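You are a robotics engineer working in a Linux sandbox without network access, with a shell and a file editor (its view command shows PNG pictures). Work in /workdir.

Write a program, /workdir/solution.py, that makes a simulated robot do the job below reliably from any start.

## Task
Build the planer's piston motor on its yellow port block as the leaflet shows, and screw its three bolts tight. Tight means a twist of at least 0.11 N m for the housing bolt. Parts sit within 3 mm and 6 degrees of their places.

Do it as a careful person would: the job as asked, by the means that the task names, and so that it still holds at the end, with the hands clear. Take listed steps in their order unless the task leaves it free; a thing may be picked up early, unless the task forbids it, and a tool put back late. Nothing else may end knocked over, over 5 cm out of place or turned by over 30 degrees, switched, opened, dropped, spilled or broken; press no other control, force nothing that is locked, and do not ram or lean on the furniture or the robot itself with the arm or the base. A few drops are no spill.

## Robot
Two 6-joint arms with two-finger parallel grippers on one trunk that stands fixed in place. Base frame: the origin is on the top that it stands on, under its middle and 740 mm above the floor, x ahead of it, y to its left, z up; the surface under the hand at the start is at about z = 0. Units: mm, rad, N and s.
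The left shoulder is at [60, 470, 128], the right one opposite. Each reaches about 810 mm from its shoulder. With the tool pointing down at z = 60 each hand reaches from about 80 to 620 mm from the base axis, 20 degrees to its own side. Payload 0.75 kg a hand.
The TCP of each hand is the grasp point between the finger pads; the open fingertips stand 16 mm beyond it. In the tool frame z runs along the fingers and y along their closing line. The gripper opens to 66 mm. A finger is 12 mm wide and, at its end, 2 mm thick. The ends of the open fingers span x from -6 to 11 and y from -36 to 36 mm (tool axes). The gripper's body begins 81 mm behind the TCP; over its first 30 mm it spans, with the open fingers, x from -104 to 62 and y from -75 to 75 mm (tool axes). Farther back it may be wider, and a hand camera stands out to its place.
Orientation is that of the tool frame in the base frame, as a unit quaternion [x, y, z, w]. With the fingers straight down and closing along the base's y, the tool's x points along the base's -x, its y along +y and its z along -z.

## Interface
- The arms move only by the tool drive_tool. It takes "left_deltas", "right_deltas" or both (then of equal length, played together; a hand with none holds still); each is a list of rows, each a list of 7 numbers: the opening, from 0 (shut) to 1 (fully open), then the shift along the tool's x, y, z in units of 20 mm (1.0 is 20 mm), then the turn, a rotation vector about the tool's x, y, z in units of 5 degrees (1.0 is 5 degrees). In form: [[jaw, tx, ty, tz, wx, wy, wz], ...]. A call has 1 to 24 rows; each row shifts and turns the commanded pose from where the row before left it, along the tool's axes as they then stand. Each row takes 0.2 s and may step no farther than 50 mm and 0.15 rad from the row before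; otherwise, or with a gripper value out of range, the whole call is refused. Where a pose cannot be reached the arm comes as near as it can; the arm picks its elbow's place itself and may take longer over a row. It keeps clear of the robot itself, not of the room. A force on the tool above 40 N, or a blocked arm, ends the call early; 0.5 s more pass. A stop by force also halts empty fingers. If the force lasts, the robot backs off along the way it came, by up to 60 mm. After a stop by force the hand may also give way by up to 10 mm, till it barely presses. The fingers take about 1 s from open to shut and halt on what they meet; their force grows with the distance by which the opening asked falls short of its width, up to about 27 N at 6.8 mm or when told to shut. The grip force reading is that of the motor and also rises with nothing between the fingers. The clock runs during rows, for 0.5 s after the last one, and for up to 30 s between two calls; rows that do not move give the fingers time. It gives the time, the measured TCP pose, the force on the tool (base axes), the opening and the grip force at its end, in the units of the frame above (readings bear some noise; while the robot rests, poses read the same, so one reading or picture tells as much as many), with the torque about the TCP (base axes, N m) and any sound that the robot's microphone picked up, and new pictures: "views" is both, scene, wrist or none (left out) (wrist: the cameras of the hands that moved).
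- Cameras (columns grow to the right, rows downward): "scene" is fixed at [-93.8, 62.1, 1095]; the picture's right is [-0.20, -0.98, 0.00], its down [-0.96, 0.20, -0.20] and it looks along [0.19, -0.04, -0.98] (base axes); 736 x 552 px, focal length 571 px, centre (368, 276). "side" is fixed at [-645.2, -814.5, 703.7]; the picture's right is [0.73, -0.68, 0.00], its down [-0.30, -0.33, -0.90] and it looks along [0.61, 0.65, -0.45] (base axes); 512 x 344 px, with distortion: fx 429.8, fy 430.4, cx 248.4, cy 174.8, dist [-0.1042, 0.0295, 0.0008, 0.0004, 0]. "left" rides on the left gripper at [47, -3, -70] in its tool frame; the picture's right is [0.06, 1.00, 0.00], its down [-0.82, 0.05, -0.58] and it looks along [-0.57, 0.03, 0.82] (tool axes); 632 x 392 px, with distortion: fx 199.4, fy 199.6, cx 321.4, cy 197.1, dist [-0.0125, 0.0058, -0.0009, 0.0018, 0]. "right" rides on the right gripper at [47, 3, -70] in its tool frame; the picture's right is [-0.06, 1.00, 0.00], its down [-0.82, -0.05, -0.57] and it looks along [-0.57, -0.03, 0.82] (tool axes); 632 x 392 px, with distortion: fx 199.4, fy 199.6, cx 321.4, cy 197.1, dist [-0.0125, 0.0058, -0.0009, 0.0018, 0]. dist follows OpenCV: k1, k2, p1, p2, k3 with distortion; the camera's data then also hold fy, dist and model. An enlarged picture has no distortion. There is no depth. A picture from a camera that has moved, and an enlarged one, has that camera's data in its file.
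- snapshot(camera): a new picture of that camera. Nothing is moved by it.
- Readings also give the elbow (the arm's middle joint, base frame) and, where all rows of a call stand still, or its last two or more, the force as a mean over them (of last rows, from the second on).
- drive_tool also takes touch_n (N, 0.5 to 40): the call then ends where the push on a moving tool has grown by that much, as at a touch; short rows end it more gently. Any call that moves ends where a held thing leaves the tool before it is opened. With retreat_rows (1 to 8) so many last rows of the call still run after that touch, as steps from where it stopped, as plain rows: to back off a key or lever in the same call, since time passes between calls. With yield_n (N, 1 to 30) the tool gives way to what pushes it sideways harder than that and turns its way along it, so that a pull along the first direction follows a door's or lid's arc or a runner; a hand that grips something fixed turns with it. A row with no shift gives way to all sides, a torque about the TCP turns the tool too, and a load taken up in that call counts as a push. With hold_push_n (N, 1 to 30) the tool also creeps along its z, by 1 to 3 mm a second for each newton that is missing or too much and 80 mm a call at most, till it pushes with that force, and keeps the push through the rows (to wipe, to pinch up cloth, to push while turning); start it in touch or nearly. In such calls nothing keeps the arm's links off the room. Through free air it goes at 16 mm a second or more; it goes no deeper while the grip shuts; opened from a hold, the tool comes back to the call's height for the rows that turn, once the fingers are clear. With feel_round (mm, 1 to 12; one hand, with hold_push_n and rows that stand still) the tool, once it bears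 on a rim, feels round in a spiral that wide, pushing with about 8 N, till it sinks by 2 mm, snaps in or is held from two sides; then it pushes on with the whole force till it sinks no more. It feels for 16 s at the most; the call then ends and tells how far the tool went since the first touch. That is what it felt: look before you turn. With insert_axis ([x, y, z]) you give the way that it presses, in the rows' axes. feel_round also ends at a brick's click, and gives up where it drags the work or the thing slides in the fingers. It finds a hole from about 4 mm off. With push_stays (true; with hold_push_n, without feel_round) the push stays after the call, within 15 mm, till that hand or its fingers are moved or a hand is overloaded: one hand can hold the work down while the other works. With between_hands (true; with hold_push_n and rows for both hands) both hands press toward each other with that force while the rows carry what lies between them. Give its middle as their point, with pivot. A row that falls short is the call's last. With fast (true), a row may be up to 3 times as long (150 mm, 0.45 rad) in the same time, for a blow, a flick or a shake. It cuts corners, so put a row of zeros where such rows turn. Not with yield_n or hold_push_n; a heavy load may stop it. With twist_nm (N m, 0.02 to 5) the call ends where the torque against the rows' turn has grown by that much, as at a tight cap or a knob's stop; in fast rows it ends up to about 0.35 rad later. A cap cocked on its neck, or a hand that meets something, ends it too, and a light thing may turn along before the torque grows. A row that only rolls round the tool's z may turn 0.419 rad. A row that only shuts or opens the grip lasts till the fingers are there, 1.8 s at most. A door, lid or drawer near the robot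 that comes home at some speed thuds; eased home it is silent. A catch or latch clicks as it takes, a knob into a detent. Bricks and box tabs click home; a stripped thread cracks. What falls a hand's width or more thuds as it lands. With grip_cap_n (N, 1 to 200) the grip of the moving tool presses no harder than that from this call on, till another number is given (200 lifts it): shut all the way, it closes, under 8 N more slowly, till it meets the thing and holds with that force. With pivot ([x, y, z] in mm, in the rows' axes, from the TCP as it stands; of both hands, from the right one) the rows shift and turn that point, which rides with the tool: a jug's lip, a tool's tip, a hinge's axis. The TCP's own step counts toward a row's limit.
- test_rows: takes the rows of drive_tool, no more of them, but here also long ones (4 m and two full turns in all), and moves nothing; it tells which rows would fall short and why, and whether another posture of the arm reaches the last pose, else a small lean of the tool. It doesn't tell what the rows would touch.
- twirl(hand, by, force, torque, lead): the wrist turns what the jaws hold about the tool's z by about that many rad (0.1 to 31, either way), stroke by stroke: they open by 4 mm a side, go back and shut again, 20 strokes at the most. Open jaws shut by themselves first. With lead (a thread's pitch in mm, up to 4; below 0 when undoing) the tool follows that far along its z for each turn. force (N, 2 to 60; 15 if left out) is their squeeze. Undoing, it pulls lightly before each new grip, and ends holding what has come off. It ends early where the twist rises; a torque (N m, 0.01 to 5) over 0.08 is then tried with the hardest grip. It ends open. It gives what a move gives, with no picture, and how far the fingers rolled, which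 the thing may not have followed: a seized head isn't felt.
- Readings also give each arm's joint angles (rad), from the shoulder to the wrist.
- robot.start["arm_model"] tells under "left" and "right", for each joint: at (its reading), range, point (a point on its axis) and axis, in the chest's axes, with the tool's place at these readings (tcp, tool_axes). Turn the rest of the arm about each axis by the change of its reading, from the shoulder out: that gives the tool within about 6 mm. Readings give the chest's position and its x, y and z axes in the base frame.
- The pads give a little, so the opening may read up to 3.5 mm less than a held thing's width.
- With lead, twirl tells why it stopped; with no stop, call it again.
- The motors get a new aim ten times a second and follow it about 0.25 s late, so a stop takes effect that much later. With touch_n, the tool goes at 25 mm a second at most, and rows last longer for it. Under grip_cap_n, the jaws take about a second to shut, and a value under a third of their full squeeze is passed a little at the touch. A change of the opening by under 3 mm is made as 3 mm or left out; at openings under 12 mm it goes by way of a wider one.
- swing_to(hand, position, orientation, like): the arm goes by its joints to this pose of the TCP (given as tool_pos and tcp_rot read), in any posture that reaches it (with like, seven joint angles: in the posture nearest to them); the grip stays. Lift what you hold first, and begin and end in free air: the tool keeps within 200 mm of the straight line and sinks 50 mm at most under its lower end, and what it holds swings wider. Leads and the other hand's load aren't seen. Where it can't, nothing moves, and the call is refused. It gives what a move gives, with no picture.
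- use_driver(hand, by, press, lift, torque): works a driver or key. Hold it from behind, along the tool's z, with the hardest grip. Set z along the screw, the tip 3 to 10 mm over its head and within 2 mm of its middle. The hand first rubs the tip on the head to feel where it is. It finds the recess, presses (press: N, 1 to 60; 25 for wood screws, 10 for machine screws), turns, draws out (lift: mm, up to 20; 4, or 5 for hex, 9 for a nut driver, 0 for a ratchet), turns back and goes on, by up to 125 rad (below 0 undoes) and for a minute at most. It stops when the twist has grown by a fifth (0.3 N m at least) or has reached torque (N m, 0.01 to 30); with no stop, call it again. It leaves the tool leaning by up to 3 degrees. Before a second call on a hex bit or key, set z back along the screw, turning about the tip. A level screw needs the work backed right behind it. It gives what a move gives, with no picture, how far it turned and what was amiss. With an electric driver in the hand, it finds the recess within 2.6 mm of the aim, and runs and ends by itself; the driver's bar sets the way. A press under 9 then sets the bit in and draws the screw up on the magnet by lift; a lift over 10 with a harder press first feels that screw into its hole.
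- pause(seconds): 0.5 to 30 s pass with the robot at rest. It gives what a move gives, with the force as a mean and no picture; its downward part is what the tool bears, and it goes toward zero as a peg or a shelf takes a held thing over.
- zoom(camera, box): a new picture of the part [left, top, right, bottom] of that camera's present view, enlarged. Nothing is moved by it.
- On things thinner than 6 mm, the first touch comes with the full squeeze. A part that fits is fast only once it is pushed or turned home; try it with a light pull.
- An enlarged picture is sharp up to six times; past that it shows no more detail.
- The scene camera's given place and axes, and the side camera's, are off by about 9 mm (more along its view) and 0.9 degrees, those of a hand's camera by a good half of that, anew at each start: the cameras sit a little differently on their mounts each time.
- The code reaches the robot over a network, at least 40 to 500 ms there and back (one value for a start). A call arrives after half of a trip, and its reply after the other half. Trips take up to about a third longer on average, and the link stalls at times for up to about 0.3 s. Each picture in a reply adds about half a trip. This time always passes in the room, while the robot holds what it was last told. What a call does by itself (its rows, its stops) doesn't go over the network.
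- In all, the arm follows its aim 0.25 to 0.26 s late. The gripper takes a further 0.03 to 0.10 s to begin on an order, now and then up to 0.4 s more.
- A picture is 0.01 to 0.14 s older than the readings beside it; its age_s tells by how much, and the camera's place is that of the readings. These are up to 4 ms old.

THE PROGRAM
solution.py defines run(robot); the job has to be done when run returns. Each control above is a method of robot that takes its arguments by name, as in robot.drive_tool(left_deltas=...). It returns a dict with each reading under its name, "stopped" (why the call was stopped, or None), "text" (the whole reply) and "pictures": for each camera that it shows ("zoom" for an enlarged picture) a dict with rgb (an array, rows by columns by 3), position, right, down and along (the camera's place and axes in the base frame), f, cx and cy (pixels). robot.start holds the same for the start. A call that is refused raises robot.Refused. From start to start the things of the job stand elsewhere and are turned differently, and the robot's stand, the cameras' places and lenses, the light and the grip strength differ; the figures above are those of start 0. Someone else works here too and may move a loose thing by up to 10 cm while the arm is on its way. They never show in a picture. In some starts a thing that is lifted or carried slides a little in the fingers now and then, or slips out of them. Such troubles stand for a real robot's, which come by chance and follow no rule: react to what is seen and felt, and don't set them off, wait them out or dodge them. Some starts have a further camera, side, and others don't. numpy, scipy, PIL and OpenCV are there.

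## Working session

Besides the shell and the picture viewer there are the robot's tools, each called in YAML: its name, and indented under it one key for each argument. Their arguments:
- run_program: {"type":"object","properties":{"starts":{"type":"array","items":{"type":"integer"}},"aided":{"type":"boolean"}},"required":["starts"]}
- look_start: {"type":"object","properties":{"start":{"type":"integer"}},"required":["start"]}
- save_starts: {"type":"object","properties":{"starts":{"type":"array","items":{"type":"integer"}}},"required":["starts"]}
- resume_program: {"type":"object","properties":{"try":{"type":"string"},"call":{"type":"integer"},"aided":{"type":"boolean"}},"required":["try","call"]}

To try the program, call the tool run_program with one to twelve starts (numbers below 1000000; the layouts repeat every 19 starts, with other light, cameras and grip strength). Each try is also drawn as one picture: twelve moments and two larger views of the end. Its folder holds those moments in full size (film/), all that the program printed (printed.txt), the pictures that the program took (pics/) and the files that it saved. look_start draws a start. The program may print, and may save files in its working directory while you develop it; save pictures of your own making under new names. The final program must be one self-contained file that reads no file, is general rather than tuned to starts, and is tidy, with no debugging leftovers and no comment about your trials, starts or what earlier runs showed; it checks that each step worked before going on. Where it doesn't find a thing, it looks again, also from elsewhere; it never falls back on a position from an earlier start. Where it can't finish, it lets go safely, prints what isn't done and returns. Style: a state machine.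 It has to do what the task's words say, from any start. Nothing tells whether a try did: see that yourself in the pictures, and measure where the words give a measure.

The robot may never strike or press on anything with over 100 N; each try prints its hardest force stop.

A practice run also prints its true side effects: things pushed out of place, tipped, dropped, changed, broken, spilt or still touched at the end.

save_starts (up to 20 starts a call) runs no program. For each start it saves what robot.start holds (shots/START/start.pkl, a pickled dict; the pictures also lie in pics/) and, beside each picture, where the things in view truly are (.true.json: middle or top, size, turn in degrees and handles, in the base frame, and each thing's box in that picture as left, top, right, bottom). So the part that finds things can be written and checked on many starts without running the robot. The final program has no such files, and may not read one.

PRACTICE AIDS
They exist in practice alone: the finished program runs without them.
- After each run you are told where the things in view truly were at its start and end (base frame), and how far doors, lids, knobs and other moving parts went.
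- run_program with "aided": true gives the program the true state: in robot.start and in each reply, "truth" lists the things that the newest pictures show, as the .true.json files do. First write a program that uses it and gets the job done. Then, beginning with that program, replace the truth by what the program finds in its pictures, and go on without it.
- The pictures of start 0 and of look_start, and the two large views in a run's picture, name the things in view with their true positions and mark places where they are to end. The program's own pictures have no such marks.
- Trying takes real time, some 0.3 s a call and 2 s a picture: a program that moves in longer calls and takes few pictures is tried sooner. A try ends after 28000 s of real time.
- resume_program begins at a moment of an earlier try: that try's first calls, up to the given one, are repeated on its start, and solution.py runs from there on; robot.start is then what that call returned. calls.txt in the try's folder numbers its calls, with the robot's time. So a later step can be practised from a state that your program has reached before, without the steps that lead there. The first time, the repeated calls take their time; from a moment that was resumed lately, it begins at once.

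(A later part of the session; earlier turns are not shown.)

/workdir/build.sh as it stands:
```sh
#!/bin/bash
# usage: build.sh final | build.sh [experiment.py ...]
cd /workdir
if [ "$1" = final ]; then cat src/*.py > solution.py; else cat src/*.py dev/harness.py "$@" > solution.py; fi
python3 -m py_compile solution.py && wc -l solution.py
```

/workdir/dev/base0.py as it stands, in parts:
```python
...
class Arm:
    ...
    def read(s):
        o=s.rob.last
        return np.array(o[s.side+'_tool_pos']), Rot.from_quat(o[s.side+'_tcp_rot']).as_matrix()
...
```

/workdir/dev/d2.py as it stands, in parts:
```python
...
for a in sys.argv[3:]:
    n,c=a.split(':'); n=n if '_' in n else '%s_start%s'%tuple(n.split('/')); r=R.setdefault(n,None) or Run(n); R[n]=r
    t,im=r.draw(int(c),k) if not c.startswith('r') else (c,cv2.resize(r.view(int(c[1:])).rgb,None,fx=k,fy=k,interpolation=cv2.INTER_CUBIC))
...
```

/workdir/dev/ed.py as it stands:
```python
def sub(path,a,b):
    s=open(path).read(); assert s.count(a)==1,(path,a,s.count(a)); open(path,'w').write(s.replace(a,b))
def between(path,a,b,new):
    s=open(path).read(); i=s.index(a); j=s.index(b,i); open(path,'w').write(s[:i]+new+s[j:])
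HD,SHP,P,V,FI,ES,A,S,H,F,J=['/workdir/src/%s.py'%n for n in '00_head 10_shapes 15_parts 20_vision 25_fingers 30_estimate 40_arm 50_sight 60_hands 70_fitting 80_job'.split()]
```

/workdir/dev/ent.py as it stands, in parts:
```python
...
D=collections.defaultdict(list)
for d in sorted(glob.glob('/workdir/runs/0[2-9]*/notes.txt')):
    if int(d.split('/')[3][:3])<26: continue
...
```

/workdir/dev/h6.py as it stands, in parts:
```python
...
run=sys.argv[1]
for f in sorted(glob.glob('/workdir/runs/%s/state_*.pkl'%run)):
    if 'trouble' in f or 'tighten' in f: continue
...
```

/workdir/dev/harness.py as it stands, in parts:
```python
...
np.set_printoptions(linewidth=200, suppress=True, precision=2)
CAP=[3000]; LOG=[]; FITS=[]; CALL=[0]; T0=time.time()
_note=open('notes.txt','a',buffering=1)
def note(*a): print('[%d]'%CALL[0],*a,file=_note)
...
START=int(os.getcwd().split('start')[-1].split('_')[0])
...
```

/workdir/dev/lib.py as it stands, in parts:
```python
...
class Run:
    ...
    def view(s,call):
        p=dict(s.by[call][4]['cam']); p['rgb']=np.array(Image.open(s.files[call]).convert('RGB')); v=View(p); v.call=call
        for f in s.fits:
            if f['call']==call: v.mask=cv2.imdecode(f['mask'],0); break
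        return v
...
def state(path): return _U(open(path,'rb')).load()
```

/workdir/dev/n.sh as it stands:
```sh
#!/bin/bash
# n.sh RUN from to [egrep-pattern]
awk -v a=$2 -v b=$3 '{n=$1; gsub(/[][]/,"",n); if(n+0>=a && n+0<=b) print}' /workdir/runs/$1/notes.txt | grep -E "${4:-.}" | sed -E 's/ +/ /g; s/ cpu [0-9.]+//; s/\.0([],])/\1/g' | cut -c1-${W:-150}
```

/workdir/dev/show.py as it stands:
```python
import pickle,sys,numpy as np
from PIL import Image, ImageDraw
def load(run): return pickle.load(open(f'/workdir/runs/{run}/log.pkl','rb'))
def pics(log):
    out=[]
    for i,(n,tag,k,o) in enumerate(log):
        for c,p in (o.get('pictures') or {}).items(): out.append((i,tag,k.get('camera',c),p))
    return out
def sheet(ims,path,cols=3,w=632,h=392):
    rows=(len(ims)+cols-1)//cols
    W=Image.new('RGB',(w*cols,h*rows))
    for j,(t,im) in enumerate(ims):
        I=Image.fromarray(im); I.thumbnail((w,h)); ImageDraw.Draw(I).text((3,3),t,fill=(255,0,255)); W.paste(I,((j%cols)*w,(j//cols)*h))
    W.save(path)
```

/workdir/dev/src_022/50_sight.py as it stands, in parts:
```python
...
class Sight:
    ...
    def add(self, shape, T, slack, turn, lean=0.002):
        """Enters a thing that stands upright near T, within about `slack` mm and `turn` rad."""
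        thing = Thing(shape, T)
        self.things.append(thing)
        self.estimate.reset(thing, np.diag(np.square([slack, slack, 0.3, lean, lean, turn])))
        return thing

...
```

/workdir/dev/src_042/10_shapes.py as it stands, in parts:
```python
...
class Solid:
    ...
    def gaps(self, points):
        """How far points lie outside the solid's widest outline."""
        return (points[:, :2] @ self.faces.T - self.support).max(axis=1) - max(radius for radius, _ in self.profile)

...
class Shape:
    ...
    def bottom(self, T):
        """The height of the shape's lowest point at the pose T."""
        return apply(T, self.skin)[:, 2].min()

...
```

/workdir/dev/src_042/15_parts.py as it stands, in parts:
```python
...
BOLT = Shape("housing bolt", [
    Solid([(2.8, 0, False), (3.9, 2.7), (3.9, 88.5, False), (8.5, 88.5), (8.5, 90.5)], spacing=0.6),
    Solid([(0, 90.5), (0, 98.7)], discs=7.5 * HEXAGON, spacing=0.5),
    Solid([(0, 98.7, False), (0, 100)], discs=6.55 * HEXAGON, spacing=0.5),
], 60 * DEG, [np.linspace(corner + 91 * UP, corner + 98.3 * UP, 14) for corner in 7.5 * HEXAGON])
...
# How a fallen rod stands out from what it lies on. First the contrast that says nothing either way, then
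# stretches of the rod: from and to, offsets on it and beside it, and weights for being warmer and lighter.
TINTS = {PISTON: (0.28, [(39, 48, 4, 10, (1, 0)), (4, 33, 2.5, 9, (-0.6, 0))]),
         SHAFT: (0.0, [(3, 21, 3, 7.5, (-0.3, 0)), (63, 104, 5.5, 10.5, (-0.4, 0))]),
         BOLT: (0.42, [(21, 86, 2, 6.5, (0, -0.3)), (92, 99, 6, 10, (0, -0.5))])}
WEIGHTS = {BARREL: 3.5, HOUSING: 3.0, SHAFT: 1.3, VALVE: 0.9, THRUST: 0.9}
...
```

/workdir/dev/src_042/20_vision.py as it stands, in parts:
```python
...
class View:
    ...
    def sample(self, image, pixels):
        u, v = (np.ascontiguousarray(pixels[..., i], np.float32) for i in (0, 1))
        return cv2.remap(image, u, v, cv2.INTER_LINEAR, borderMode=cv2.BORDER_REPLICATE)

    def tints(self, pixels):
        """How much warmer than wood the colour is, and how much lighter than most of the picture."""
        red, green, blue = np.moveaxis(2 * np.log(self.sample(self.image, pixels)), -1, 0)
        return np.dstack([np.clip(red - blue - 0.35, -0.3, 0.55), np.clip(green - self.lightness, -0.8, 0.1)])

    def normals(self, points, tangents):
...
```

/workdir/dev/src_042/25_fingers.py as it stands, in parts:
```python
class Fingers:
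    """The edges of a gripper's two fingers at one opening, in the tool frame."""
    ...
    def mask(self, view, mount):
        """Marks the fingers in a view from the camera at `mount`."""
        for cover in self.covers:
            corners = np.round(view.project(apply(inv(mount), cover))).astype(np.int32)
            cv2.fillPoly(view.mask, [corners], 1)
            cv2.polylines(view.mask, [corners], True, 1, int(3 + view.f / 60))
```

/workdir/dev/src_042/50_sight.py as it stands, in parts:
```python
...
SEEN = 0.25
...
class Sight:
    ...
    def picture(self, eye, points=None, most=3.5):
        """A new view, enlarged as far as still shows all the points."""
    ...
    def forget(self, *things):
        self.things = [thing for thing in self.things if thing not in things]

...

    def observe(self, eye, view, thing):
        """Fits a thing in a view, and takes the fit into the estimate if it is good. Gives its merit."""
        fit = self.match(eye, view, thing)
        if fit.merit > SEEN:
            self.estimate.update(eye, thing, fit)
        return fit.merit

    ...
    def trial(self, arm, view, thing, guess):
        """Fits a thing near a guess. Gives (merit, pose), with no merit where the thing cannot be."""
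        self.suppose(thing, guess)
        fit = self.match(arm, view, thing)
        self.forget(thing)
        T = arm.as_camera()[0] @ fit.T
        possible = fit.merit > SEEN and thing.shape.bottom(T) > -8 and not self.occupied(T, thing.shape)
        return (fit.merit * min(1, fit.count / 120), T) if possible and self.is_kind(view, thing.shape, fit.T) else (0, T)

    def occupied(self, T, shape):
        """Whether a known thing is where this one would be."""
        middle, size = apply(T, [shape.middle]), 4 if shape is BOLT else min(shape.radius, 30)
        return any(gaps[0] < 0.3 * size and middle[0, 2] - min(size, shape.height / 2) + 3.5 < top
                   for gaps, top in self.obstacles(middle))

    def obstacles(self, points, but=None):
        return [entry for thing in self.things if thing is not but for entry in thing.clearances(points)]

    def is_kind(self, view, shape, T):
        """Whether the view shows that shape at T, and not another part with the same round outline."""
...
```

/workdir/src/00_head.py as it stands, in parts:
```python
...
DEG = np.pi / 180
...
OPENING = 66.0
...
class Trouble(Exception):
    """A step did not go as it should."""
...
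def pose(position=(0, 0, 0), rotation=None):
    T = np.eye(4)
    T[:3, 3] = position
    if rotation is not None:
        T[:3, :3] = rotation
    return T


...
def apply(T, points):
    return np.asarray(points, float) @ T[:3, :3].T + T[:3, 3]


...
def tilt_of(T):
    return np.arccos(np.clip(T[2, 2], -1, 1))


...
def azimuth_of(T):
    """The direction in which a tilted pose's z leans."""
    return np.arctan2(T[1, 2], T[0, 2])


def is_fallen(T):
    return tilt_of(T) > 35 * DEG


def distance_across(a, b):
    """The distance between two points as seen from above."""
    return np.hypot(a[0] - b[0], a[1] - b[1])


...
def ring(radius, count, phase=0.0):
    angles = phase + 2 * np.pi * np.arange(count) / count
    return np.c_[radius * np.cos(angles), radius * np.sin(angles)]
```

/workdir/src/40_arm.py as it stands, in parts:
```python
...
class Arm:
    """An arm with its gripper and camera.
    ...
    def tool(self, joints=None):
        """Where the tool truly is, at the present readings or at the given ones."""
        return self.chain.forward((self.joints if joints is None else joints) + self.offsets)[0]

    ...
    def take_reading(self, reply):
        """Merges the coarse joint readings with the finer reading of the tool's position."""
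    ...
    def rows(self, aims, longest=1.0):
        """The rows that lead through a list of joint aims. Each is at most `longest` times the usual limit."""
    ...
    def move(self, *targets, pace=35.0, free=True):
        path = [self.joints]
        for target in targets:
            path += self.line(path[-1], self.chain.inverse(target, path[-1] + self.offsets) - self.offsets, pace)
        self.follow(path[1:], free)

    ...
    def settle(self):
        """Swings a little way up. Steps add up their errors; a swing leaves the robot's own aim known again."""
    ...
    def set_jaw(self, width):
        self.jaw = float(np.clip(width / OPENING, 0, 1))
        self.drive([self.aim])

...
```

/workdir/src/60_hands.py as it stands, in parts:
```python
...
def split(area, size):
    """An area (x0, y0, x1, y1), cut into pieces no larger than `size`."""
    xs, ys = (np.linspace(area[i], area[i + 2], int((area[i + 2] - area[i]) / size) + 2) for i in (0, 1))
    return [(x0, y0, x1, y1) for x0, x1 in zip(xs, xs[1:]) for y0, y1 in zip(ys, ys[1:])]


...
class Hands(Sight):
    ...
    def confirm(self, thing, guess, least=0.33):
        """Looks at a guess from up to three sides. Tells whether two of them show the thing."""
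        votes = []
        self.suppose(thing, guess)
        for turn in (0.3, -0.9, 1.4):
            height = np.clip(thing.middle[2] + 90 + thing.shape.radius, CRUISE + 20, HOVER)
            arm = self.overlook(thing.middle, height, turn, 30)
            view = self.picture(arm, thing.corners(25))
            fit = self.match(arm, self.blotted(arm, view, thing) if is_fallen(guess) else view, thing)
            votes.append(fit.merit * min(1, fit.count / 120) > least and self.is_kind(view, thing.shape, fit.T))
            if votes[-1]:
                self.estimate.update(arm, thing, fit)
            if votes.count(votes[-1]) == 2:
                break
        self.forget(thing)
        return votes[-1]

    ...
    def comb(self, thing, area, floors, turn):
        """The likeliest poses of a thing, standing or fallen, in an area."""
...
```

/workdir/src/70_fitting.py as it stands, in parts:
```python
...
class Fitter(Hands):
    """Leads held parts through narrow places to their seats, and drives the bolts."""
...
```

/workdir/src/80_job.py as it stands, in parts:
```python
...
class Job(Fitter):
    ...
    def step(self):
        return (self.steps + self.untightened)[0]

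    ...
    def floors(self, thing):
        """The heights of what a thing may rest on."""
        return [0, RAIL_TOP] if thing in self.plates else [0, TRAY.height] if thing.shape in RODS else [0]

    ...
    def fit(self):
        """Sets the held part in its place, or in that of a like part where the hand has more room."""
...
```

```bash
cd /workdir; cat src/70_fitting.py src/00_head.py src/25_fingers.py
```

```text
# -------------------------------------------------------------------------------------- fitting

SHIFTS = np.c_[np.r_[np.zeros((3, 2)), ring(0.9, 5), ring(1.6, 6)], np.zeros(14)]
TURNS = np.c_[np.zeros((14, 2)), DEG * np.array([0, 4, -4, 8, -8, 12, -12, 16, -16, 20, 2, -2, 6, -6])]
TIGHT = 0.16
PITCH = 1.25


class Level:
    """A point on a thing that the foot of a part has to pass, or to end at.

    The foot is led past it by `depth`. `tries` lists the shifts and turns with which to try again
    where the part is held up there.
    """

    def __init__(self, thing, z, at=AXIS, tries=SHIFTS, depth=6.5):
        self.thing, self.point, self.tries, self.depth = thing, np.array([*at, z], float), tries, depth

    def position(self):
        return apply(self.thing.pose, self.point)


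class Step:
    """A part, the narrow places on its way, its seat, and the things to steer by.

    The part ends turned like the thing that bears its seat. It is led until its foot is `end` above
    the seat, but the fingertips stay `tips` above it. `proof` is the merit of a fit that shows the
    part there; an empty seat has like edges.
    """

    def __init__(self, part, gates, seat, marks, tips=-50.0, end=-3.0):
        self.part, self.gates, self.seat, self.marks = part, gates, seat, marks
        self.tips, self.end = tips, end
        self.proof = 0.55 if part.shape in (PISTON, THRUST) else 0.4
        self.hold, self.origin, self.pickup, self.troubles = None, None, None, 0

    def place(self):
        return upright(*self.seat.position(), yaw_of(self.seat.thing.pose))

    def swap_places(self, other):
        self.gates, self.seat, other.gates, other.seat = other.gates, other.seat, self.gates, self.seat


class Fitter(Hands):
    """Leads held parts through narrow places to their seats, and drives the bolts."""

    def watch(self, step):
        """Looks at the held part and at the things to steer by, which may have been nudged."""
        for mark in step.marks[1:]:
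            turn = 0.04 if mark.shape in (ROTOR, HOUSING) else 0.005
            self.estimate.loosen(mark, np.diag(np.square([0.1, 0.1, 0.03, 0.001, 0.001, turn])))
        if max(self.look(self.arm, step.marks, step.marks[1:])) <= SEEN:
            raise Trouble("the place for the %s is not seen" % step.part.shape.name)

    def over(self, step, level, height, shift=(0, 0, 0)):
        """The tool's pose that holds the part upright, with its foot `height` above a level."""
        foot = level.position() + [*shift[:2], height]
        return upright(*foot, yaw_of(step.place()) + shift[2]) @ inv(self.arm.grip)

    def height(self, step, level):
        return step.part.pose[2, 3] - level.position()[2]

    def lowest(self, step, level):
        """How low the foot may be led, as a height above a level: a little past the seat, if the fingers allow."""
        fingers = hand_points(self.arm.width)
        tips = apply(inv(self.arm.grip), fingers[fingers[:, 2] > 0])[:, 2].min()
        return step.seat.position()[2] - level.position()[2] + max(step.end, step.tips + 0.5 - tips)

    def best_turn(self, step):
        """Of the turns at which the held part looks the same, the one that suits the hand best, as (cost, turn)."""
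        arm, place = self.arm, step.place()
        seat, start = raised(place, self.lowest(step, step.seat)), pose(step.gates[0].position() + 30 * UP, place[:3, :3])

        def cost(turn):
            hand = inv(arm.grip @ upright(yaw=turn))
            return self.crowding(seat @ hand, arm.width + 9, arm.load) + arm.strain(seat @ hand) + arm.strain(start @ hand)
        return min((cost(turn), turn) for turn in np.arange(0, 6.28, arm.load.shape.period or 10 * DEG))

    def sink(self, step, level, height, shift):
        """Lowers the part in short stages, so that it never presses hard where it is held up."""
        start = self.height(step, level)
        for stage in np.linspace(start, height, int(abs(start - height) / 14) + 2)[1:]:
            self.arm.move(self.over(step, level, stage, shift), pace=5, free=False)
            if self.height(step, level) > stage + 6:
                raise Trouble("the %s is held up" % step.part.shape.name)

    def enter(self, step, gate, turn):
        """Lowers the part through a gate; where it is held up, lifts it and aims anew. Gives the turn that did it."""
        arm = self.arm
        slack = [0.6, 0.6, 1.5, 0.012, 0.012, 0.012 if step.part.shape.period else 0.03]
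        for shift in gate.tries + turn:
            arm.steer(self.over(step, gate, 2.5, shift), arm.grip[:3, 3], slack)
            self.watch(step)
            arm.steer(self.over(step, gate, 2.5, shift), arm.grip[:3, 3], slack)
            arm.move(self.over(step, gate, max(-gate.depth, self.lowest(step, gate)), shift), pace=3, free=False)
            if self.height(step, gate) < 3.7 - gate.depth or self.height(step, step.seat) < 2:
                return shift * UP
            arm.move(raised(arm.tool(), 4), free=False)
        raise Trouble("the %s does not go in" % step.part.shape.name)

    def insert(self, step):
        """Carries the part through its gates and down to its seat, or to where it is let slide onto it."""
        turn = np.zeros(3)
        self.travel(self.arm, self.over(step, step.gates[0], 20))
        self.watch(step)
        self.arm.move(self.over(step, step.gates[0], 4), pace=8)
        for gate in step.gates:
            if self.height(step, gate) > 6:
                self.sink(step, gate, 3, turn)
            turn = self.enter(step, gate, turn)
        if step.part.shape is BOLT:
            self.sink(step, step.gates[0], -65, turn)
            self.square_up(step, step.gates[0].thing)
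        end = self.lowest(step, step.seat)
        self.sink(step, step.seat, end, turn)
        if end < 3:
            self.watch(step)
            if self.height(step, step.seat) > max(end, 0) + 2.8 or tilt_of(step.part.pose) > 6 * DEG:
                raise Trouble("the %s does not reach its seat" % step.part.shape.name)

    def square_up(self, step, thing):
        """Turns a thing on the block back into line, by the held part that is stuck in it."""
        for _ in range(9):
            error = wrap(yaw_of(thing.pose) - yaw_of(self.block.pose), thing.shape.period)
            if abs(error) < 2 * DEG:
                return
            turn = self.block.pose @ upright(yaw=np.clip(-error, -0.2, 0.2)) @ inv(self.block.pose)
            self.arm.move(turn @ self.arm.tool(), pace=4, free=False)
            thing.place = turn @ thing.place
            self.watch(step)

    def caught(self, step):
        """Whether a part that was lost over the motor is in its seat or on a gate. If so, it is known again."""
        part, gate = step.part, step.gates[0]
        if gate.thing.shape is HOUSING:
            self.estimate.loosen(gate.thing, np.diag([0, 0, 0, 0, 0, 0.5 ** 2]))
            self.spot(self.overlook(self.block.middle, HOVER, 0, 30), gate.thing, 10, [self.block])
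            gate.thing.place = aligned(gate.thing.pose, self.block.pose, HOUSING.period)
        for level in [step.seat] + step.gates[::-1]:
            guess = upright(*gate.position()[:2], level.position()[2], yaw_of(step.place()))
            if self.confirm(part, guess, step.proof) and distance_across(part.middle, gate.position()) < 10:
                self.things.append(part)
                return True
        return False

    def is_seated(self, step):
        shape, top = step.part.shape, pose(UP * step.part.shape.height)
        error = twist_between(step.place() @ top, step.part.pose @ top)
        turn = wrap(error[5], shape.period) if shape.period and shape is not BOLT else 0
        return max(np.hypot(*error[:2]), abs(error[2])) < 2.8 and max(tilt_of(step.part.pose), abs(turn)) < 5 * DEG

    def on_head(self, bolt, above):
        """The tool's pose over a bolt's head, square to its flats, with the wrist rolled far back."""
        heading = self.arm.bearing(bolt.middle) + 2.2
        heading += wrap(yaw_of(bolt.pose) + 30 * DEG - heading, BOLT.period)
        return pointing_down(apply(bolt.pose, UP * GRIPS[BOLT][0]) + UP * (TIP + above), heading)

    def stroke(self, step):
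        """Turns a bolt as far as the wrist goes. Tells whether it stopped and then bore the full twist."""
        arm, bolt = self.arm, step.part
        arm.move(self.on_head(bolt, 11), pace=5)
        self.spot(arm, bolt, 10, step.marks)
        arm.steer(self.on_head(bolt, 10), TIPS, [1, 1, 2, 0.012, 0.012, 0.06])
        arm.move(self.on_head(bolt, 0.5), pace=5)
        self.pinch(arm, self.on_head(bolt, 0), GRIPS[BOLT][1], 0.06)
        arm.push(-4 * UP)
        start, twists = arm.joints @ arm.chain.rolling, []
        stopped = arm.roll(2.6 - start, 0.25, twist_nm=TIGHT)
        turned = arm.joints @ arm.chain.rolling - start
        if stopped:
            twists = [arm.twist for _ in range(3) if not arm.roll(0.07, 0.1)]
        bolt.place = bolt.place @ upright(z=-PITCH * turned / (2 * np.pi), yaw=-turned)
        self.estimate.loosen(bolt, np.diag(np.square([0.2, 0.2, 0.7, 0, 0, 0.1])))
        arm.relax()
        arm.set_jaw(23)
        arm.move(raised(arm.tool(), 12), pace=6, free=False)
        arm.settle()
        return len(twists) == 3 and np.median(twists) > TIGHT

    def screw(self, step, strokes):
        """Gives a bolt up to so many strokes. Tells whether it got tight."""
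        self.arm.jaw = 23 / OPENING
        self.travel(self.arm, self.on_head(step.part, 18))
        return any(self.stroke(step) for _ in range(strokes))
"""Builds the piston motor on its port block and tightens the three housing bolts.

Every part is found and followed by fitting a model of its edges to the pictures. The hands are
steered joint by joint, with the joints' friction allowed for, until the held part is seen to stand
over its place. Units: mm, rad and N; poses are 4 x 4 matrices.
"""
import contextlib
import copy
import dataclasses
import functools

import cv2
import numpy as np
from scipy.spatial.transform import Rotation

DEG = np.pi / 180
UP = np.array([0.0, 0.0, 1.0])
DOWN = np.diag([-1.0, 1.0, -1.0])
OPENING = 66.0
TIP = 18.15


class Trouble(Exception):
    """A step did not go as it should."""


class Lost(Trouble):
    """A thing is nowhere to be seen."""


# ---------------------------------------------------------------------------------------- poses

def pose(position=(0, 0, 0), rotation=None):
    T = np.eye(4)
    T[:3, 3] = position
    if rotation is not None:
        T[:3, :3] = rotation
    return T


def rot(vector):
    return cv2.Rodrigues(np.asarray(vector, float))[0]


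def rotvec(R):
    return Rotation.from_matrix(R).as_rotvec()


def upright(x=0.0, y=0.0, z=0.0, yaw=0.0):
    return pose((x, y, z), rot(UP * yaw))


def pointing_down(point, heading, lean=0.0):
    """A tool pose whose camera faces along `heading`. The fingers point down, and by `lean` ahead."""
    return pose(point, rot(UP * heading) @ DOWN @ rot([0, -lean, 0]))


def raised(T, height):
    return pose(UP * height) @ T


def inv(T):
    return pose(-T[:3, :3].T @ T[:3, 3], T[:3, :3].T)


def apply(T, points):
    return np.asarray(points, float) @ T[:3, :3].T + T[:3, 3]


def moved(T, twist):
    """T shifted by twist[:3] and turned about its own origin by twist[3:], both in outer axes."""
    return pose(T[:3, 3] + twist[:3], rot(twist[3:]) @ T[:3, :3])


def twist_between(A, B):
    """The twist that takes pose A to pose B."""
    return np.r_[B[:3, 3] - A[:3, 3], rotvec(B[:3, :3] @ A[:3, :3].T)]


def spread(T, sigmas):
    """The covariance, in outer axes, of a twist with these spreads along and about T's own axes."""
    axes = np.kron(np.eye(2), T[:3, :3])
    return axes @ np.diag(np.square(sigmas)) @ axes.T


def carried(lever):
    """The matrix that refers a twist to a point `lever` away from its origin."""
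    matrix = np.eye(6)
    matrix[:3, 3:] = np.cross(np.eye(3), lever).T
    return matrix


def yaw_of(T):
    return np.arctan2(T[1, 0] - T[0, 1], T[0, 0] + T[1, 1])


def tilt_of(T):
    return np.arccos(np.clip(T[2, 2], -1, 1))


def slant_of(grip):
    """By how much the foot of a held part points ahead of the fingers."""
    return np.arctan2(grip[0, 2], -grip[2, 2])


def azimuth_of(T):
    """The direction in which a tilted pose's z leans."""
    return np.arctan2(T[1, 2], T[0, 2])


def is_fallen(T):
    return tilt_of(T) > 35 * DEG


def distance_across(a, b):
    """The distance between two points as seen from above."""
    return np.hypot(a[0] - b[0], a[1] - b[1])


def wrap(angle, period=2 * np.pi):
    return (angle + period / 2) % period - period / 2


def aligned(T, other, period):
    """T turned about its z by whole periods, till it is most nearly in line with the other pose."""
    turn = yaw_of(T) - yaw_of(other)
    return T @ upright(yaw=wrap(turn, period) - turn)


def ring(radius, count, phase=0.0):
    angles = phase + 2 * np.pi * np.arange(count) / count
    return np.c_[radius * np.cos(angles), radius * np.sin(angles)]




class Fingers:
    """The edges of a gripper's two fingers at one opening, in the tool frame."""

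    period, radius = 0.0, 40.0
    NEAR, FAR, OUTER = np.array([[0.194, 0.105, -1], [-0.353, 0.098, -1], [0.198, 0.453, -1]])

    def __init__(self, width):
        near, far = np.array([7.8, width / 2 - 0.05, TIP]), np.array([-2.25, width / 2 - 0.05, TIP])
        outer = near + [0, 1.55, 0]
        lines = [(near, far, 24), (near, outer, 3), (near, near + 45 * self.NEAR, 30),
                 (far, far + 45 * self.FAR, 45), (outer, outer + 45 * self.OUTER, 45)]
        points = np.vstack([np.linspace(a, b, 2 * count + 1)[1::2] for a, b, count in lines])
        tangents = np.vstack([np.tile((b - a) / np.linalg.norm(b - a), (count, 1)) for a, b, count in lines])
        knuckle, root = outer + 58 * self.OUTER, far + 78 * self.FAR
        cover = np.array([far, near, outer, knuckle, knuckle + [0, 90, 0], root + [0, 90, 0], root])
        mirror = np.array([1, -1, 1])
        self.points, self.tangents = np.r_[points, points * mirror], np.r_[tangents, tangents * mirror]
        self.covers = [cover, cover * mirror]

    def contours(self, eye):
        return self.points, self.tangents

    def hides(self, points, eye, slack):
        return np.zeros(len(points), bool)

    def mask(self, view, mount):
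        """Marks the fingers in a view from the camera at `mount`."""
        for cover in self.covers:
            corners = np.round(view.project(apply(inv(mount), cover))).astype(np.int32)
            cv2.fillPoly(view.mask, [corners], 1)
            cv2.polylines(view.mask, [corners], True, 1, int(3 + view.f / 60))
```

```bash
cd /workdir; cp -r src dev/src_044; cd dev; python3 - <<'E'
from ed import *
sub(V,'''        """How much warmer than wood the colour is, and how much lighter than most of the picture."""
        red, green, blue = np.moveaxis(2 * np.log(self.sample(self.image, pixels)), -1, 0)
        return np.dstack([np.clip(red - blue - 0.35, -0.3, 0.55), np.clip(green - self.lightness, -0.8, 0.1)])
''','''        """How much warmer than wood the colour is, and how black: both cold and darker than most of the picture."""
        red, green, blue = np.moveaxis(2 * np.log(self.sample(self.image, pixels)), -1, 0)
        warmth, darkness = red - blue - 0.35, np.clip((self.lightness - green) / 0.7, 0, 1)
        return np.dstack([np.clip(warmth, -0.3, 0.55), darkness * np.clip((-0.1 - warmth) / 0.3, 0, 1)])
''')
sub(P,"weights for being warmer and lighter.","weights for being warmer and blacker.")
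sub(P,"BOLT: (0.42, [(21, 86, 2, 6.5, (0, -0.3)), (92, 99, 6, 10, (0, -0.5))])}","BOLT: (0.45, [(2, 10, 2.5, 5.5, (0, 0.25)), (14, 86, 2.5, 6.5, (0, 0.25)), (90, 99, 6.5, 10, (0, 0.9))])}")
sub(S,'''    def observe(self, eye, view, thing):''','''    def credit(self, view, thing, fit):
        """The merit of a fit as proof that the thing is there: less where little of it shows, none for another kind."""
        enough = 400 if thing.shape is BOLT and is_fallen(thing.pose) else 120
        merit = fit.merit * min(1, fit.count / enough)
        return merit if fit.merit > SEEN and self.is_kind(view, thing.shape, fit.T) else 0

    def observe(self, eye, view, thing):''')
sub(S,'''        possible = fit.merit > SEEN and thing.shape.bottom(T) > -8 and not self.occupied(T, thing.shape)
        return (fit.merit * min(1, fit.count / 120), T) if possible and self.is_kind(view, thing.shape, fit.T) else (0, T)
''','''        possible = thing.shape.bottom(T) > -8 and not self.occupied(T, thing.shape)
        return self.credit(view, thing, fit) if possible else 0, T
''')
sub(H,"votes.append(fit.merit * min(1, fit.count / 120) > least and self.is_kind(view, thing.shape, fit.T))","votes.append(self.credit(view, thing, fit) > least)")
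E
cat > cb.py <<'E'
# offline replay of comb on recorded pictures: cb.py RUN from to
from lib import *
import re
def replay(name,a,b):
    r=Run(name); st=sorted(glob.glob(r.dir+'/state_*.pkl')); notes=open(r.dir+'/notes.txt').read()
    for m in re.finditer(r'\[(\d+)\] COMB \[([^\]]*)\] (\S+) (.*)',notes):
        c=int(m[1])
        if not a<=c<=b: continue
        job=state([s for s in st if int(os.path.basename(s).split('_')[1])<=c and 'trouble' in s][-1]); area=tuple(map(float,m[2].split()))
        side=r.by[c][3]['camera']; arm=[x for x in job.arms if x.name==side][0]
        last=[e for e in r.log if e[0]<c and e[1]!='zoom'][-1]; arm.take_reading(last[4]); arm.load=None
        thing=job.step.part; thing.holder=None; job.forget(thing)
        v=r.view(c); v.mask[:]=0; Fingers(arm.width).mask(v,arm.mount)
        for fx in job.fixtures:
            if distance_across(fx.middle,arm.tool()[:3,3])<330:
                v0=r.view(c-1); job.observe(arm,v0,fx)
        job.overlook=lambda *a: arm; job.tile=lambda *a: (v,None)
        M=[]; tr=job.trial
        def trial(*a):
            o=tr(*a); M.append(o); return o
        job.trial=trial
        t=time.time(); out=job.comb(thing,area,job.floors(thing),0)
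        print(name,c,np.round(area).astype(int),'old',m[4],'\n      new',[(np.round(apply(T,thing.shape.middle)).astype(int).tolist(),int(tilt_of(T)/DEG),int(azimuth_of(T)/DEG),round([x for x,U in M if U is T][0],2)) for T in out],'%.0fs'%(time.time()-t),flush=True)
for x in sys.argv[1:]:
    n,a,b=x.split(':'); replay('%s_start%s'%tuple(n.split('/')),int(a),int(b))
E
(python3 cb.py 044/0:190:255 044/2:220:240 044/4:137:182 044/6:255:325 > /tmp/a.log 2>&1 & python3 cb.py 044/7:150:235 044/5:135:140 044/5:295:346 > /tmp/b.log 2>&1; wait); cat /tmp/a.log /tmp/b.log
```

```text
044_start0 199 [ 105 -146  305   54] old [] 
      new [([172, -62, 15], 91, 156, np.float64(0.82)), ([173, -57, 11], 90, 162, np.float64(0.47))] 28s
044_start0 203 [ 105 -146  305   54] old [[172.0, -62.0, 14.0], [179.0, -64.0, 15.0], [169.0, -60.0, 17.0]] 
      new [([172, -62, 14], 94, 157, np.float64(0.68)), ([173, -62, 14], 96, 157, np.float64(0.69)), ([171, -61, 17], 111, 157, np.float64(0.48))] 34s
044_start0 223 [137 -80 293  80] old [] 
      new [([172, -61, 16], 94, 156, np.float64(0.75)), ([173, -61, 16], 82, 157, np.float64(0.7)), ([171, -63, 18], 95, 153, np.float64(0.42))] 31s
044_start0 227 [ 137 -240  293  -80] old [] 
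      new [] 23s
044_start0 231 [-20 -80 137  80] old [] 
      new [([-14, -20, 5], 87, 164, np.float64(0.36)), ([-15, -24, 6], 87, 155, np.float64(0.33)), ([-25, -40, 7], 87, 133, np.float64(0.27))] 8s
044_start0 235 [293 -80 450  80] old [] 
      new [] 8s
044_start0 239 [ -20 -240  137  -80] old [] 
      new [] 29s
044_start0 243 [ 293 -240  450  -80] old [] 
      new [] 8s
044_start0 249 [137  80 293 240] old [] 
      new [] 25s
044_start0 253 [137 -80 293  80] old [[170.0, -60.0, 17.0], [180.0, -64.0, 16.0], [159.0, -55.0, 17.0]] 
      new [([176, -62, 17], 93, -23, np.float64(0.17)), ([173, -61, 13], 98, 158, np.float64(0.51)), ([160, -55, 16], 94, -23, np.float64(0.23))] 31s
044_start2 223 [ 141 -340  341 -140] old [] 
      new [] 12s
044_start2 227 [ 141 -340  341 -140] old [] 
      new [([376, -226, 8], 86, 148, np.float64(0.53))] 16s
044_start2 231 [ 137 -240  293  -80] old [] 
      new [] 18s
044_start2 235 [ 137 -400  293 -240] old [] 
      new [] 14s
044_start2 239 [ 293 -240  450  -80] old [[376.0, -227.0, 4.0], [376.0, -227.0, 4.0], [372.0, -179.0, 51.0]] 
      new [([376, -227, 4], 89, 147, np.float64(0.83)), ([372, -179, 51], 11, -39, np.float64(0.28))] 9s
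044_start4 140 [ 158 -281  358  -81] old [[293.0, -181.0, 7.0], [290.0, -192.0, 7.0], [293.0, -181.0, 7.0]] 
      new [([293, -181, 6], 90, -103, np.float64(0.64)), ([290, -195, 6], 87, -103, np.float64(0.25)), ([277, -238, 6], 86, -104, np.float64(0.15))] 16s
044_start4 182 [ 160 -369  360 -169] old [[211.0, -290.0, 6.0], [212.0, -289.0, 6.0]] 
      new [([212, -289, 6], 88, -117, np.float64(0.89))] 13s
044_start6 258 [ 141 -359  341 -159] old [[197.0, -220.0, 6.0], [197.0, -221.0, 7.0], [197.0, -216.0, 2.0]] 
      new [([197, -220, 6], 86, 99, np.float64(1.16)), ([197, -221, 7], 85, 99, np.float64(1.12)), ([197, -218, 4], 88, 98, np.float64(1.05))] 12s
044_start6 305 [ 117 -262  317  -62] old [[223.0, -99.0, 7.0]] 
      new [([219, -104, 6], 89, -129, np.float64(0.75)), ([220, -102, 6], 94, -130, np.float64(0.7)), ([215, -112, 20], 64, -124, np.float64(0.43))] 25s
044_start6 323 [ 117 -262  317  -62] old [[224.0, -101.0, 6.0], [216.0, -109.0, 7.0]] 
      new [([220, -105, 7], 91, -130, np.float64(0.63)), ([220, -105, 7], 93, -130, np.float64(0.56)), ([217, -106, 20], 108, -128, np.float64(0.66))] 30s
044_start7 155 [ 168 -111  368   89] old [[331.0, -24.0, 5.0], [321.0, -30.0, 19.0]] 
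      new [([331, -24, 5], 88, 33, np.float64(0.9)), ([321, -30, 19], 73, 35, np.float64(0.65)), ([363, -43, 6], 86, 83, np.float64(0.26))] 17s
044_start7 201 [ 145 -296  345  -96] old [] 
      new [([160, -114, 6], 87, -37, np.float64(0.84)), ([160, -115, 8], 86, -37, np.float64(0.82))] 10s
044_start7 205 [ 145 -296  345  -96] old [] 
      new [] 10s
044_start7 209 [ 137 -240  293  -80] old [] 
      new [([161, -114, 6], 89, -36, np.float64(0.78)), ([161, -114, 7], 87, -37, np.float64(0.74))] 16s
044_start7 213 [ 137 -400  293 -240] old [] 
      new [] 15s
044_start7 217 [ 293 -240  450  -80] old [] 
      new [([337, -180, 52], 2, 107, np.float64(0.3)), ([359, -92, 5], 88, 60, np.float64(0.38))] 11s
044_start7 221 [ 293 -400  450 -240] old [] 
      new [([320, -239, 47], 8, 60, np.float64(0.26))] 15s
044_start7 225 [ -20 -240  137  -80] old [] 
      new [] 17s
044_start7 229 [137 -80 293  80] old [] 
      new [] 28s
044_start7 233 [ -20 -400  137 -240] old [] 
      new [] 22s
044_start5 138 [ 150 -312  350 -112] old [[197.0, -200.0, 19.0], [181.0, -190.0, 6.0], [209.0, -201.0, 6.0]] 
      new [([193, -195, 6], 87, 159, np.float64(0.65)), ([334, -241, 47], 6, -99, np.float64(0.47))] 15s
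044_start5 297 [ 141 -382  341 -182] old [] 
      new [] 15s
044_start5 302 [ 141 -382  341 -182] old [[347.0, -236.0, 53.0], [342.0, -235.0, 55.0]] 
      new [([350, -236, 48], 12, -20, np.float64(0.28)), ([342, -235, 54], 6, -38, np.float64(0.26))] 15s
044_start5 322 [ 137 -400  293 -240] old [] 
      new [([126, -358, 6], 86, -76, np.float64(0.63)), ([129, -348, 8], 85, -85, np.float64(0.26))] 12s
044_start5 326 [ 137 -240  293  -80] old [] 
      new [([146, -231, 26], 84, 80, np.float64(0.34))] 26s
044_start5 330 [ 293 -400  450 -240] old [] 
      new [] 9s
044_start5 334 [ 293 -240  450  -80] old [[340.0, -185.0, 55.0]] 
      new [([356, -96, 5], 87, 64, np.float64(0.4)), ([340, -185, 56], 3, 101, np.float64(0.27)), ([355, -98, 8], 85, 65, np.float64(0.34))] 10s
044_start5 346 [ -20 -400  137 -240] old [[123.0, -350.0, 6.0], [124.0, -350.0, 6.0]] 
      new [([124, -350, 6], 86, -76, np.float64(0.89)), ([124, -350, 6], 86, -76, np.float64(0.85)), ([124, -350, 6], 86, -76, np.float64(0.85))] 13s
```

```bash
cd /workdir; grep -n TROUBLE runs/044_start46/notes.txt runs/044_start47/notes.txt | cut -c1-170; n=$(grep TROUBLE runs/044_start47/notes.txt | head -1 | sed 's/\].*//;s/\[//'); W=170 dev/n.sh 044_start47 $((n-16)) $((n+32)) ' h |TROUBLE|STATE|SLID|fit (motor housing|housing bolt)|GRASP|PLACED'
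```

```text
runs/044_start46/notes.txt:1008:[549] TROUBLE fit thrust plate 5 Trouble('the thrust plate does not reach its seat')
runs/044_start47/notes.txt:1129:[624] TROUBLE fit housing bolt 3 Trouble('the housing bolt is held up')
runs/044_start47/notes.txt:1152:[634] TROUBLE fit housing bolt 3 Trouble('the housing bolt is held up')
[609] fit housing bolt f 380 sup 0.58 mer 0.57 d [-0.12 -2.79 0.39] [-1.48 0.04 0.01] chi 1.3
[609] fit housing bolt f 380 sup 0.58 mer 0.58 d [-0.11 -2.88 0.37] [-1.56 0.03 0.02] chi 0.4
[609] SLID housing bolt [ 2.67 0.11 -0.89] [-0.03 1.48 0.01]
[609] fit motor housing f 380 sup 0.61 mer 0.57 d [-0.05 -0.59 1.34] [-0.53 -0.96 -0.08] chi 3.0
[610] h insert z125 [1.01 0.86 3.81] F [1.6, 1.6, 0]
[618] fit housing bolt f 382 sup 0.62 mer 0.62 d [-0.16 0.03 0.01] [ 0.03 0.13 -0.16] chi 0.3
[618] fit housing bolt f 382 sup 0.62 mer 0.62 d [-0.16 0.03 0.01] [ 0.03 0.14 -0.23] chi 0.2
[618] fit motor housing f 382 sup 0.59 mer 0.58 d [ 0.39 -0.18 0.53] [-0.01 -0.2 -0.06] chi 1.2
[622] h enter z125 [ -0.32 0.06 -11.88] F [0, 0.5, -0.8]
[623] h sink z125 [ 0.46 0.85 -25.69] F [1.9, 1.2, 0.3]
[624] h sink z125 [ 1.02 1.13 -30.83] F [1.7, 1.8, 5.1]
[624] TROUBLE fit housing bolt 3 Trouble('the housing bolt is held up')
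[624] STATE recover housing bolt 3 t=1053
[625] STATE fit housing bolt 3 t=1056
[627] fit housing bolt f 382 sup 0.59 mer 0.59 d [-0.46 -0.97 0.06] [-0.59 0.27 -0.41] chi 0.7
[627] fit housing bolt f 382 sup 0.59 mer 0.59 d [-0.47 -0.98 0.01] [-0.61 0.28 -0.62] chi 0.4
[627] fit motor housing f 382 sup 0.59 mer 0.59 d [ 0.46 -0.01 0.46] [-0.01 -0.02 0.38] chi 1.0
[628] h insert z125 [-0.9 -0.35 2.41] F [-2.1, -2.8, -4.2]
[631] fit housing bolt f 382 sup 0.61 mer 0.61 d [-0.01 -0.04 0.03] [-0.01 0.02 0.12] chi 0.1
[631] fit housing bolt f 382 sup 0.61 mer 0.61 d [-0.01 -0.04 0.04] [-0.01 0.02 0.15] chi 0.1
[631] fit motor housing f 382 sup 0.58 mer 0.58 d [ 0.28 -0.05 0.44] [ 0.07 -0.08 -0.11] chi 0.8
[632] h enter z125 [ -0.1 0.39 -10.88] F [0.8, -0.3, -2]
[633] h sink z125 [ 0.07 0.1 -25.75] F [-0.6, -2.1, -3]
[634] h sink z125 [ 1.24 2.33 -30.61] F [1.2, 3.7, 2.9]
[634] TROUBLE fit housing bolt 3 Trouble('the housing bolt is held up')
[634] STATE recover housing bolt 3 t=1073
[635] STATE fit housing bolt 3 t=1076
[637] fit housing bolt f 382 sup 0.58 mer 0.58 d [-0.66 -2.15 0.01] [-1.29 0.39 -0.3 ] chi 1.4
[637] fit housing bolt f 382 sup 0.58 mer 0.58 d [-0.67 -2.15 -0.11] [-1.35 0.4 -0.53] chi 0.7
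[637] SLID housing bolt [ 2.09 0.67 -0.47] [-0.32 1.29 0.38]
[637] fit motor housing f 382 sup 0.60 mer 0.60 d [0.31 0.13 0.03] [-0.03 0.09 0.36] chi 0.7
[638] h insert z125 [-0.97 1.18 4.91] F [-0.1, -1.2, -2.9]
[640] fit housing bolt f 382 sup 0.60 mer 0.60 d [-0.01 0.01 -0.12] [-0.06 -0.03 0.21] chi 0.2
[640] fit housing bolt f 382 sup 0.60 mer 0.60 d [-0.01 0.02 -0.15] [-0.07 -0.03 0.29] chi 0.2
[640] fit motor housing f 382 sup 0.59 mer 0.58 d [ 0.11 -0.09 0.49] [ 0.1 -0.03 -0.07] chi 0.6
[641] h enter z125 [ 0.11 0.38 -10.19] F [-1.4, -3.7, -3]
[642] h sink z125 [ 0.15 -0.97 -22.7 ] F [1.5, -0.3, -0.1]
[643] h sink z125 [ 0.56 -0.96 -39.97] F [1.2, 0.3, -0.5]
[644] h sink z125 [ 0.42 -2.02 -52.93] F [-0.9, -3.8, -3.3]
[645] h sink z125 [ 0.93 -0.96 -64.86] F [0.7, 2.3, -0.6]
[645] h sink z43 [ 0.41 -1.23 17.36] F [0.7, 2.3, -0.6]
[646] h sink z43 [ 0.77 -1.38 2.48] F [-0.8, -3.2, -2.8]
[649] STATE check housing bolt 3 t=1102
[650] fit motor housing f 563 sup 0.43 mer 0.40 d [-0.07 -0.37 0.67] [ 0.21 -0.05 -0.54] chi 2.4
[650] fit housing bolt f 563 sup 0.61 mer 0.60 d [0.34 0.93 0.58] [0.98 0.21 0.98] chi 1.3
[650] PLACED housing bolt [0.29 0.8 0.73] [0.4 0.09 1. ]
[650] STATE start_thread housing bolt 3 t=1102
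[655] fit motor housing f 690 sup 0.45 mer 0.44 d [-0.1 0.27 0.76] [0.15 0.37 0.08] chi 2.0
[655] fit housing bolt f 690 sup 0.45 mer 0.43 d [-0.64 -1.03 -0.27] [-0.19 -0.12 0.02] chi 1.8
```

```bash
cd /workdir; n=$(grep TROUBLE runs/044_start46/notes.txt | head -1 | sed 's/\].*//;s/\[//'); W=170 dev/n.sh 044_start46 $((n-22)) $((n+24)) ' h |TROUBLE|STATE|SLID|fit thrust|GRASP|PLACED'
```

```text
[532] fit thrust plate f 433 sup 0.68 mer 0.68 d [ 0.05 -0.26 0. ] [-0.02 -0.07 -0.02] chi 0.3
[532] fit thrust plate f 433 sup 0.68 mer 0.68 d [ 0.05 -0.26 0.01] [-0.01 -0.07 -0.09] chi 0.2
[533] GRASPED thrust plate 58.2 [ 1.3 0.05 16.84] [ -0.44 0.34 -88.93]
[533] STATE fit thrust plate 5 t=873
[536] fit thrust plate f 428 sup 0.57 mer 0.57 d [0.01 0.06 0.1 ] [-0.07 0.09 0. ] chi 0.2
[536] fit thrust plate f 428 sup 0.57 mer 0.57 d [0.01 0.06 0.1 ] [-0.08 0.09 0.02] chi 0.2
[537] h insert z161 [ 0.02 -0.52 4.11] F [1.4, -5.3, 1.8]
[539] fit thrust plate f 433 sup 0.61 mer 0.61 d [-0.04 -0.02 -0.04] [-0.01 0.14 0.02] chi 0.3
[539] fit thrust plate f 433 sup 0.61 mer 0.61 d [-0.04 -0.02 -0.04] [-0.01 0.15 0.15] chi 0.3
[540] h enter z161 [ 0.17 -0.27 -7.31] F [-0.3, 2, -2.9]
[540] h insert z115 [-0.16 -0.23 38.19] F [-0.3, 2, -2.9]
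[541] h sink z115 [ 1.09 -0.74 26.97] F [0, 1.7, -2]
[542] h sink z115 [ 0.78 -0.9 15.89] F [-0.6, 2.8, -2.2]
[543] h sink z115 [0.73 0.48 1.65] F [0, -1.5, -1.1]
[546] fit thrust plate f 350 sup 0.60 mer 0.60 d [0.05 0.16 0.35] [ 0.27 0.16 -0.01] chi 0.5
[546] fit thrust plate f 350 sup 0.60 mer 0.60 d [0.04 0.17 0.37] [ 0.34 0.17 -0.01] chi 0.3
[547] h enter z115 [ 0.2 -1.05 -2.97] F [-0.6, -2.1, 2]
[547] h sink z110 [-0.05 -1.19 2.29] F [-0.6, -2.1, 2]
[548] h sink z110 [-0.02 -1.29 2.4 ] F [-0.1, -3, 6]
[549] fit thrust plate f 320 sup 0.50 mer 0.41 d [-0.03 -0.03 -0.65] [ 5.1 1.01 -0.01] chi 4.6
[549] fit thrust plate f 320 sup 0.68 mer 0.67 d [-0.12 0.27 -0.1 ] [ 7.17 1.3 -0.62] chi 1.6
[549] SLID thrust plate [ 0.29 -0.07 0.09] [-0.09 7.29 0.65]
[549] h insert z110 [-0.26 -1.04 2.24] F [-0.1, -3, 6]
[549] TROUBLE fit thrust plate 5 Trouble('the thrust plate does not reach its seat')
[549] STATE recover thrust plate 5 t=902
[550] STATE fit thrust plate 5 t=905
[552] fit thrust plate f 386 sup 0.58 mer 0.58 d [ 0.02 -0.01 -0.17] [ 0.07 0.01 -0. ] chi 0.1
[552] fit thrust plate f 386 sup 0.58 mer 0.58 d [ 0.02 -0.01 -0.17] [ 0.07 0.02 -0.01] chi 0.1
[553] h insert z160 [-0.45 0.62 5.66] F [-0.6, 3.9, -3.8]
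[558] fit thrust plate f 389 sup 0.59 mer 0.59 d [-0.02 0.02 0.04] [0.04 0.05 0.06] chi 0.1
[558] fit thrust plate f 389 sup 0.59 mer 0.59 d [-0.02 0.02 0.05] [0.05 0.06 0.18] chi 0.1
[559] h enter z161 [-0.74 0.03 -7.42] F [-0.9, 3.8, -3.1]
[559] h insert z115 [-1.05 -0.01 38.08] F [-0.9, 3.8, -3.1]
[560] h sink z115 [-0.07 1.16 24.48] F [0.5, -0.9, -0.3]
[561] h sink z115 [ 0.56 -0.35 13.17] F [0.9, -3, 0.5]
[562] h sink z115 [0.28 0.01 1.45] F [2.1, -4.8, 0.5]
[563] fit thrust plate f 314 sup 0.66 mer 0.66 d [-0.05 0.08 0.12] [0.19 0.1 0.09] chi 0.2
[563] fit thrust plate f 314 sup 0.66 mer 0.66 d [-0.05 0.07 0.11] [0.19 0.13 0.37] chi 0.2
[564] h enter z115 [-0.18 0.29 -5.82] F [-0.8, 2, -2]
[564] h sink z110 [-0.23 0.18 -0.21] F [-0.8, 2, -2]
[565] h sink z110 [-0.14 0.38 -0.17] F [-1.2, 1.9, -1.2]
[566] fit thrust plate f 290 sup 0.73 mer 0.73 d [0.02 0.03 0.12] [ 0.05 -0.05 -0.08] chi 0.1
[566] fit thrust plate f 290 sup 0.74 mer 0.74 d [0.01 0.04 0.14] [ 0.11 -0.03 -0.19] chi 0.1
[566] h insert z110 [-0.26 0.29 0.06] F [-1.2, 1.9, -1.2]
[569] STATE check thrust plate 5 t=935
[570] fit thrust plate f 438 sup 0.73 mer 0.73 d [-0.16 0.43 0.58] [0.21 0.1 0. ] chi 0.6
[570] PLACED thrust plate [-0.18 0.43 0.51] [0.18 0.11 0.16]
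[570] STATE fetch motor housing 4 t=935
```

```bash
cd /workdir/dev; python3 - <<'E'
from ed import *
sub(S,'''        possible = thing.shape.bottom(T) > -8 and not self.occupied(T, thing.shape)
        return self.credit(view, thing, fit) if possible else 0, T
''','''        topples = thing.shape is BOLT and not is_fallen(T) and all(gaps[0] > 0 for gaps, _ in self.obstacles(T[None, :3, 3]))
        impossible = topples or thing.shape.bottom(T) < -8 or self.occupied(T, thing.shape)
        return 0 if impossible else self.credit(view, thing, fit), T
''')
E
sed -i 's/^CAP=\[3000\]/CAP=[4800]/' harness.py
cat > mix2.py <<'E'
# ---- rehearsal: whole job; bolts are let go in the lift or carry, at most two a run
CAP[0]=5400
RNG=np.random.default_rng(START*7+11); DONE=set(); ARMED=[None]; LEFT=[2]
_insert=Fitter.insert
def insert(self,step):
    first=id(step.part) not in DONE; DONE.add(id(step.part)); arm=self.arm
    if first and step.part.shape is BOLT and LEFT[0] and RNG.random()<(0.8 if LEFT[0]==2 else 0.5):
        LEFT[0]-=1
        if RNG.random()<0.35:
            d=ring(RNG.uniform(3,12),1,RNG.uniform(0,6.28))[0]; arm.move(pose((*d,0))@arm.tool(),free=False)
            arm.set_jaw(arm.held_width+10); arm.set_jaw(0); note('DROPPED',step.part.shape.name,'row lift',arm.tool()[:3,3]); raise Trouble('rehearsed drop')
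        ARMED[0]=step.part
    _insert(self,step)
Fitter.insert=insert
_play=Arm.play
def play(self,rows,aim,**o):
    if ARMED[0] is not None and self.load is ARMED[0] and len(rows)>6:
        ARMED[0]=None; k=int(RNG.integers(1,max(2,int(0.9*(len(rows)-4)))))
        w=min(1.0,(self.held_width+8)/OPENING)
        _play(self,rows[:k]+[[w,*r[1:]] for r in rows[k:k+2]],aim); self.jaw=0.0
        _play(self,[[0.0,0,0,0,0,0,0]],aim); self.aim=self.joints; self.settle()
        note('DROPPED',self.load.shape.name,'row',k,'of',len(rows),self.tool()[:3,3]); return 'rehearsed drop'
    return _play(self,rows,aim,**o)
Arm.play=play
E
cd ..; ./build.sh dev/mix2.py; cd dev; python3 cb.py 044/5:138:138 044/7:217:221 044/2:239:239; df -h /workdir | tail -1
```

```text
2212 solution.py
044_start5 138 [ 150 -312  350 -112] old [[197.0, -200.0, 19.0], [181.0, -190.0, 6.0], [209.0, -201.0, 6.0]] 
      new [([193, -195, 6], 87, 159, np.float64(0.65))] 16s
044_start7 217 [ 293 -240  450  -80] old [] 
      new [([359, -92, 5], 88, 60, np.float64(0.38))] 10s
044_start7 221 [ 293 -400  450 -240] old [] 
      new [] 14s
044_start2 239 [ 293 -240  450  -80] old [[376.0, -227.0, 4.0], [376.0, -227.0, 4.0], [372.0, -179.0, 51.0]] 
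      new [([376, -227, 4], 89, 147, np.float64(0.83))] 9s
/dev/vda        252G   19G   63G  23% /
```

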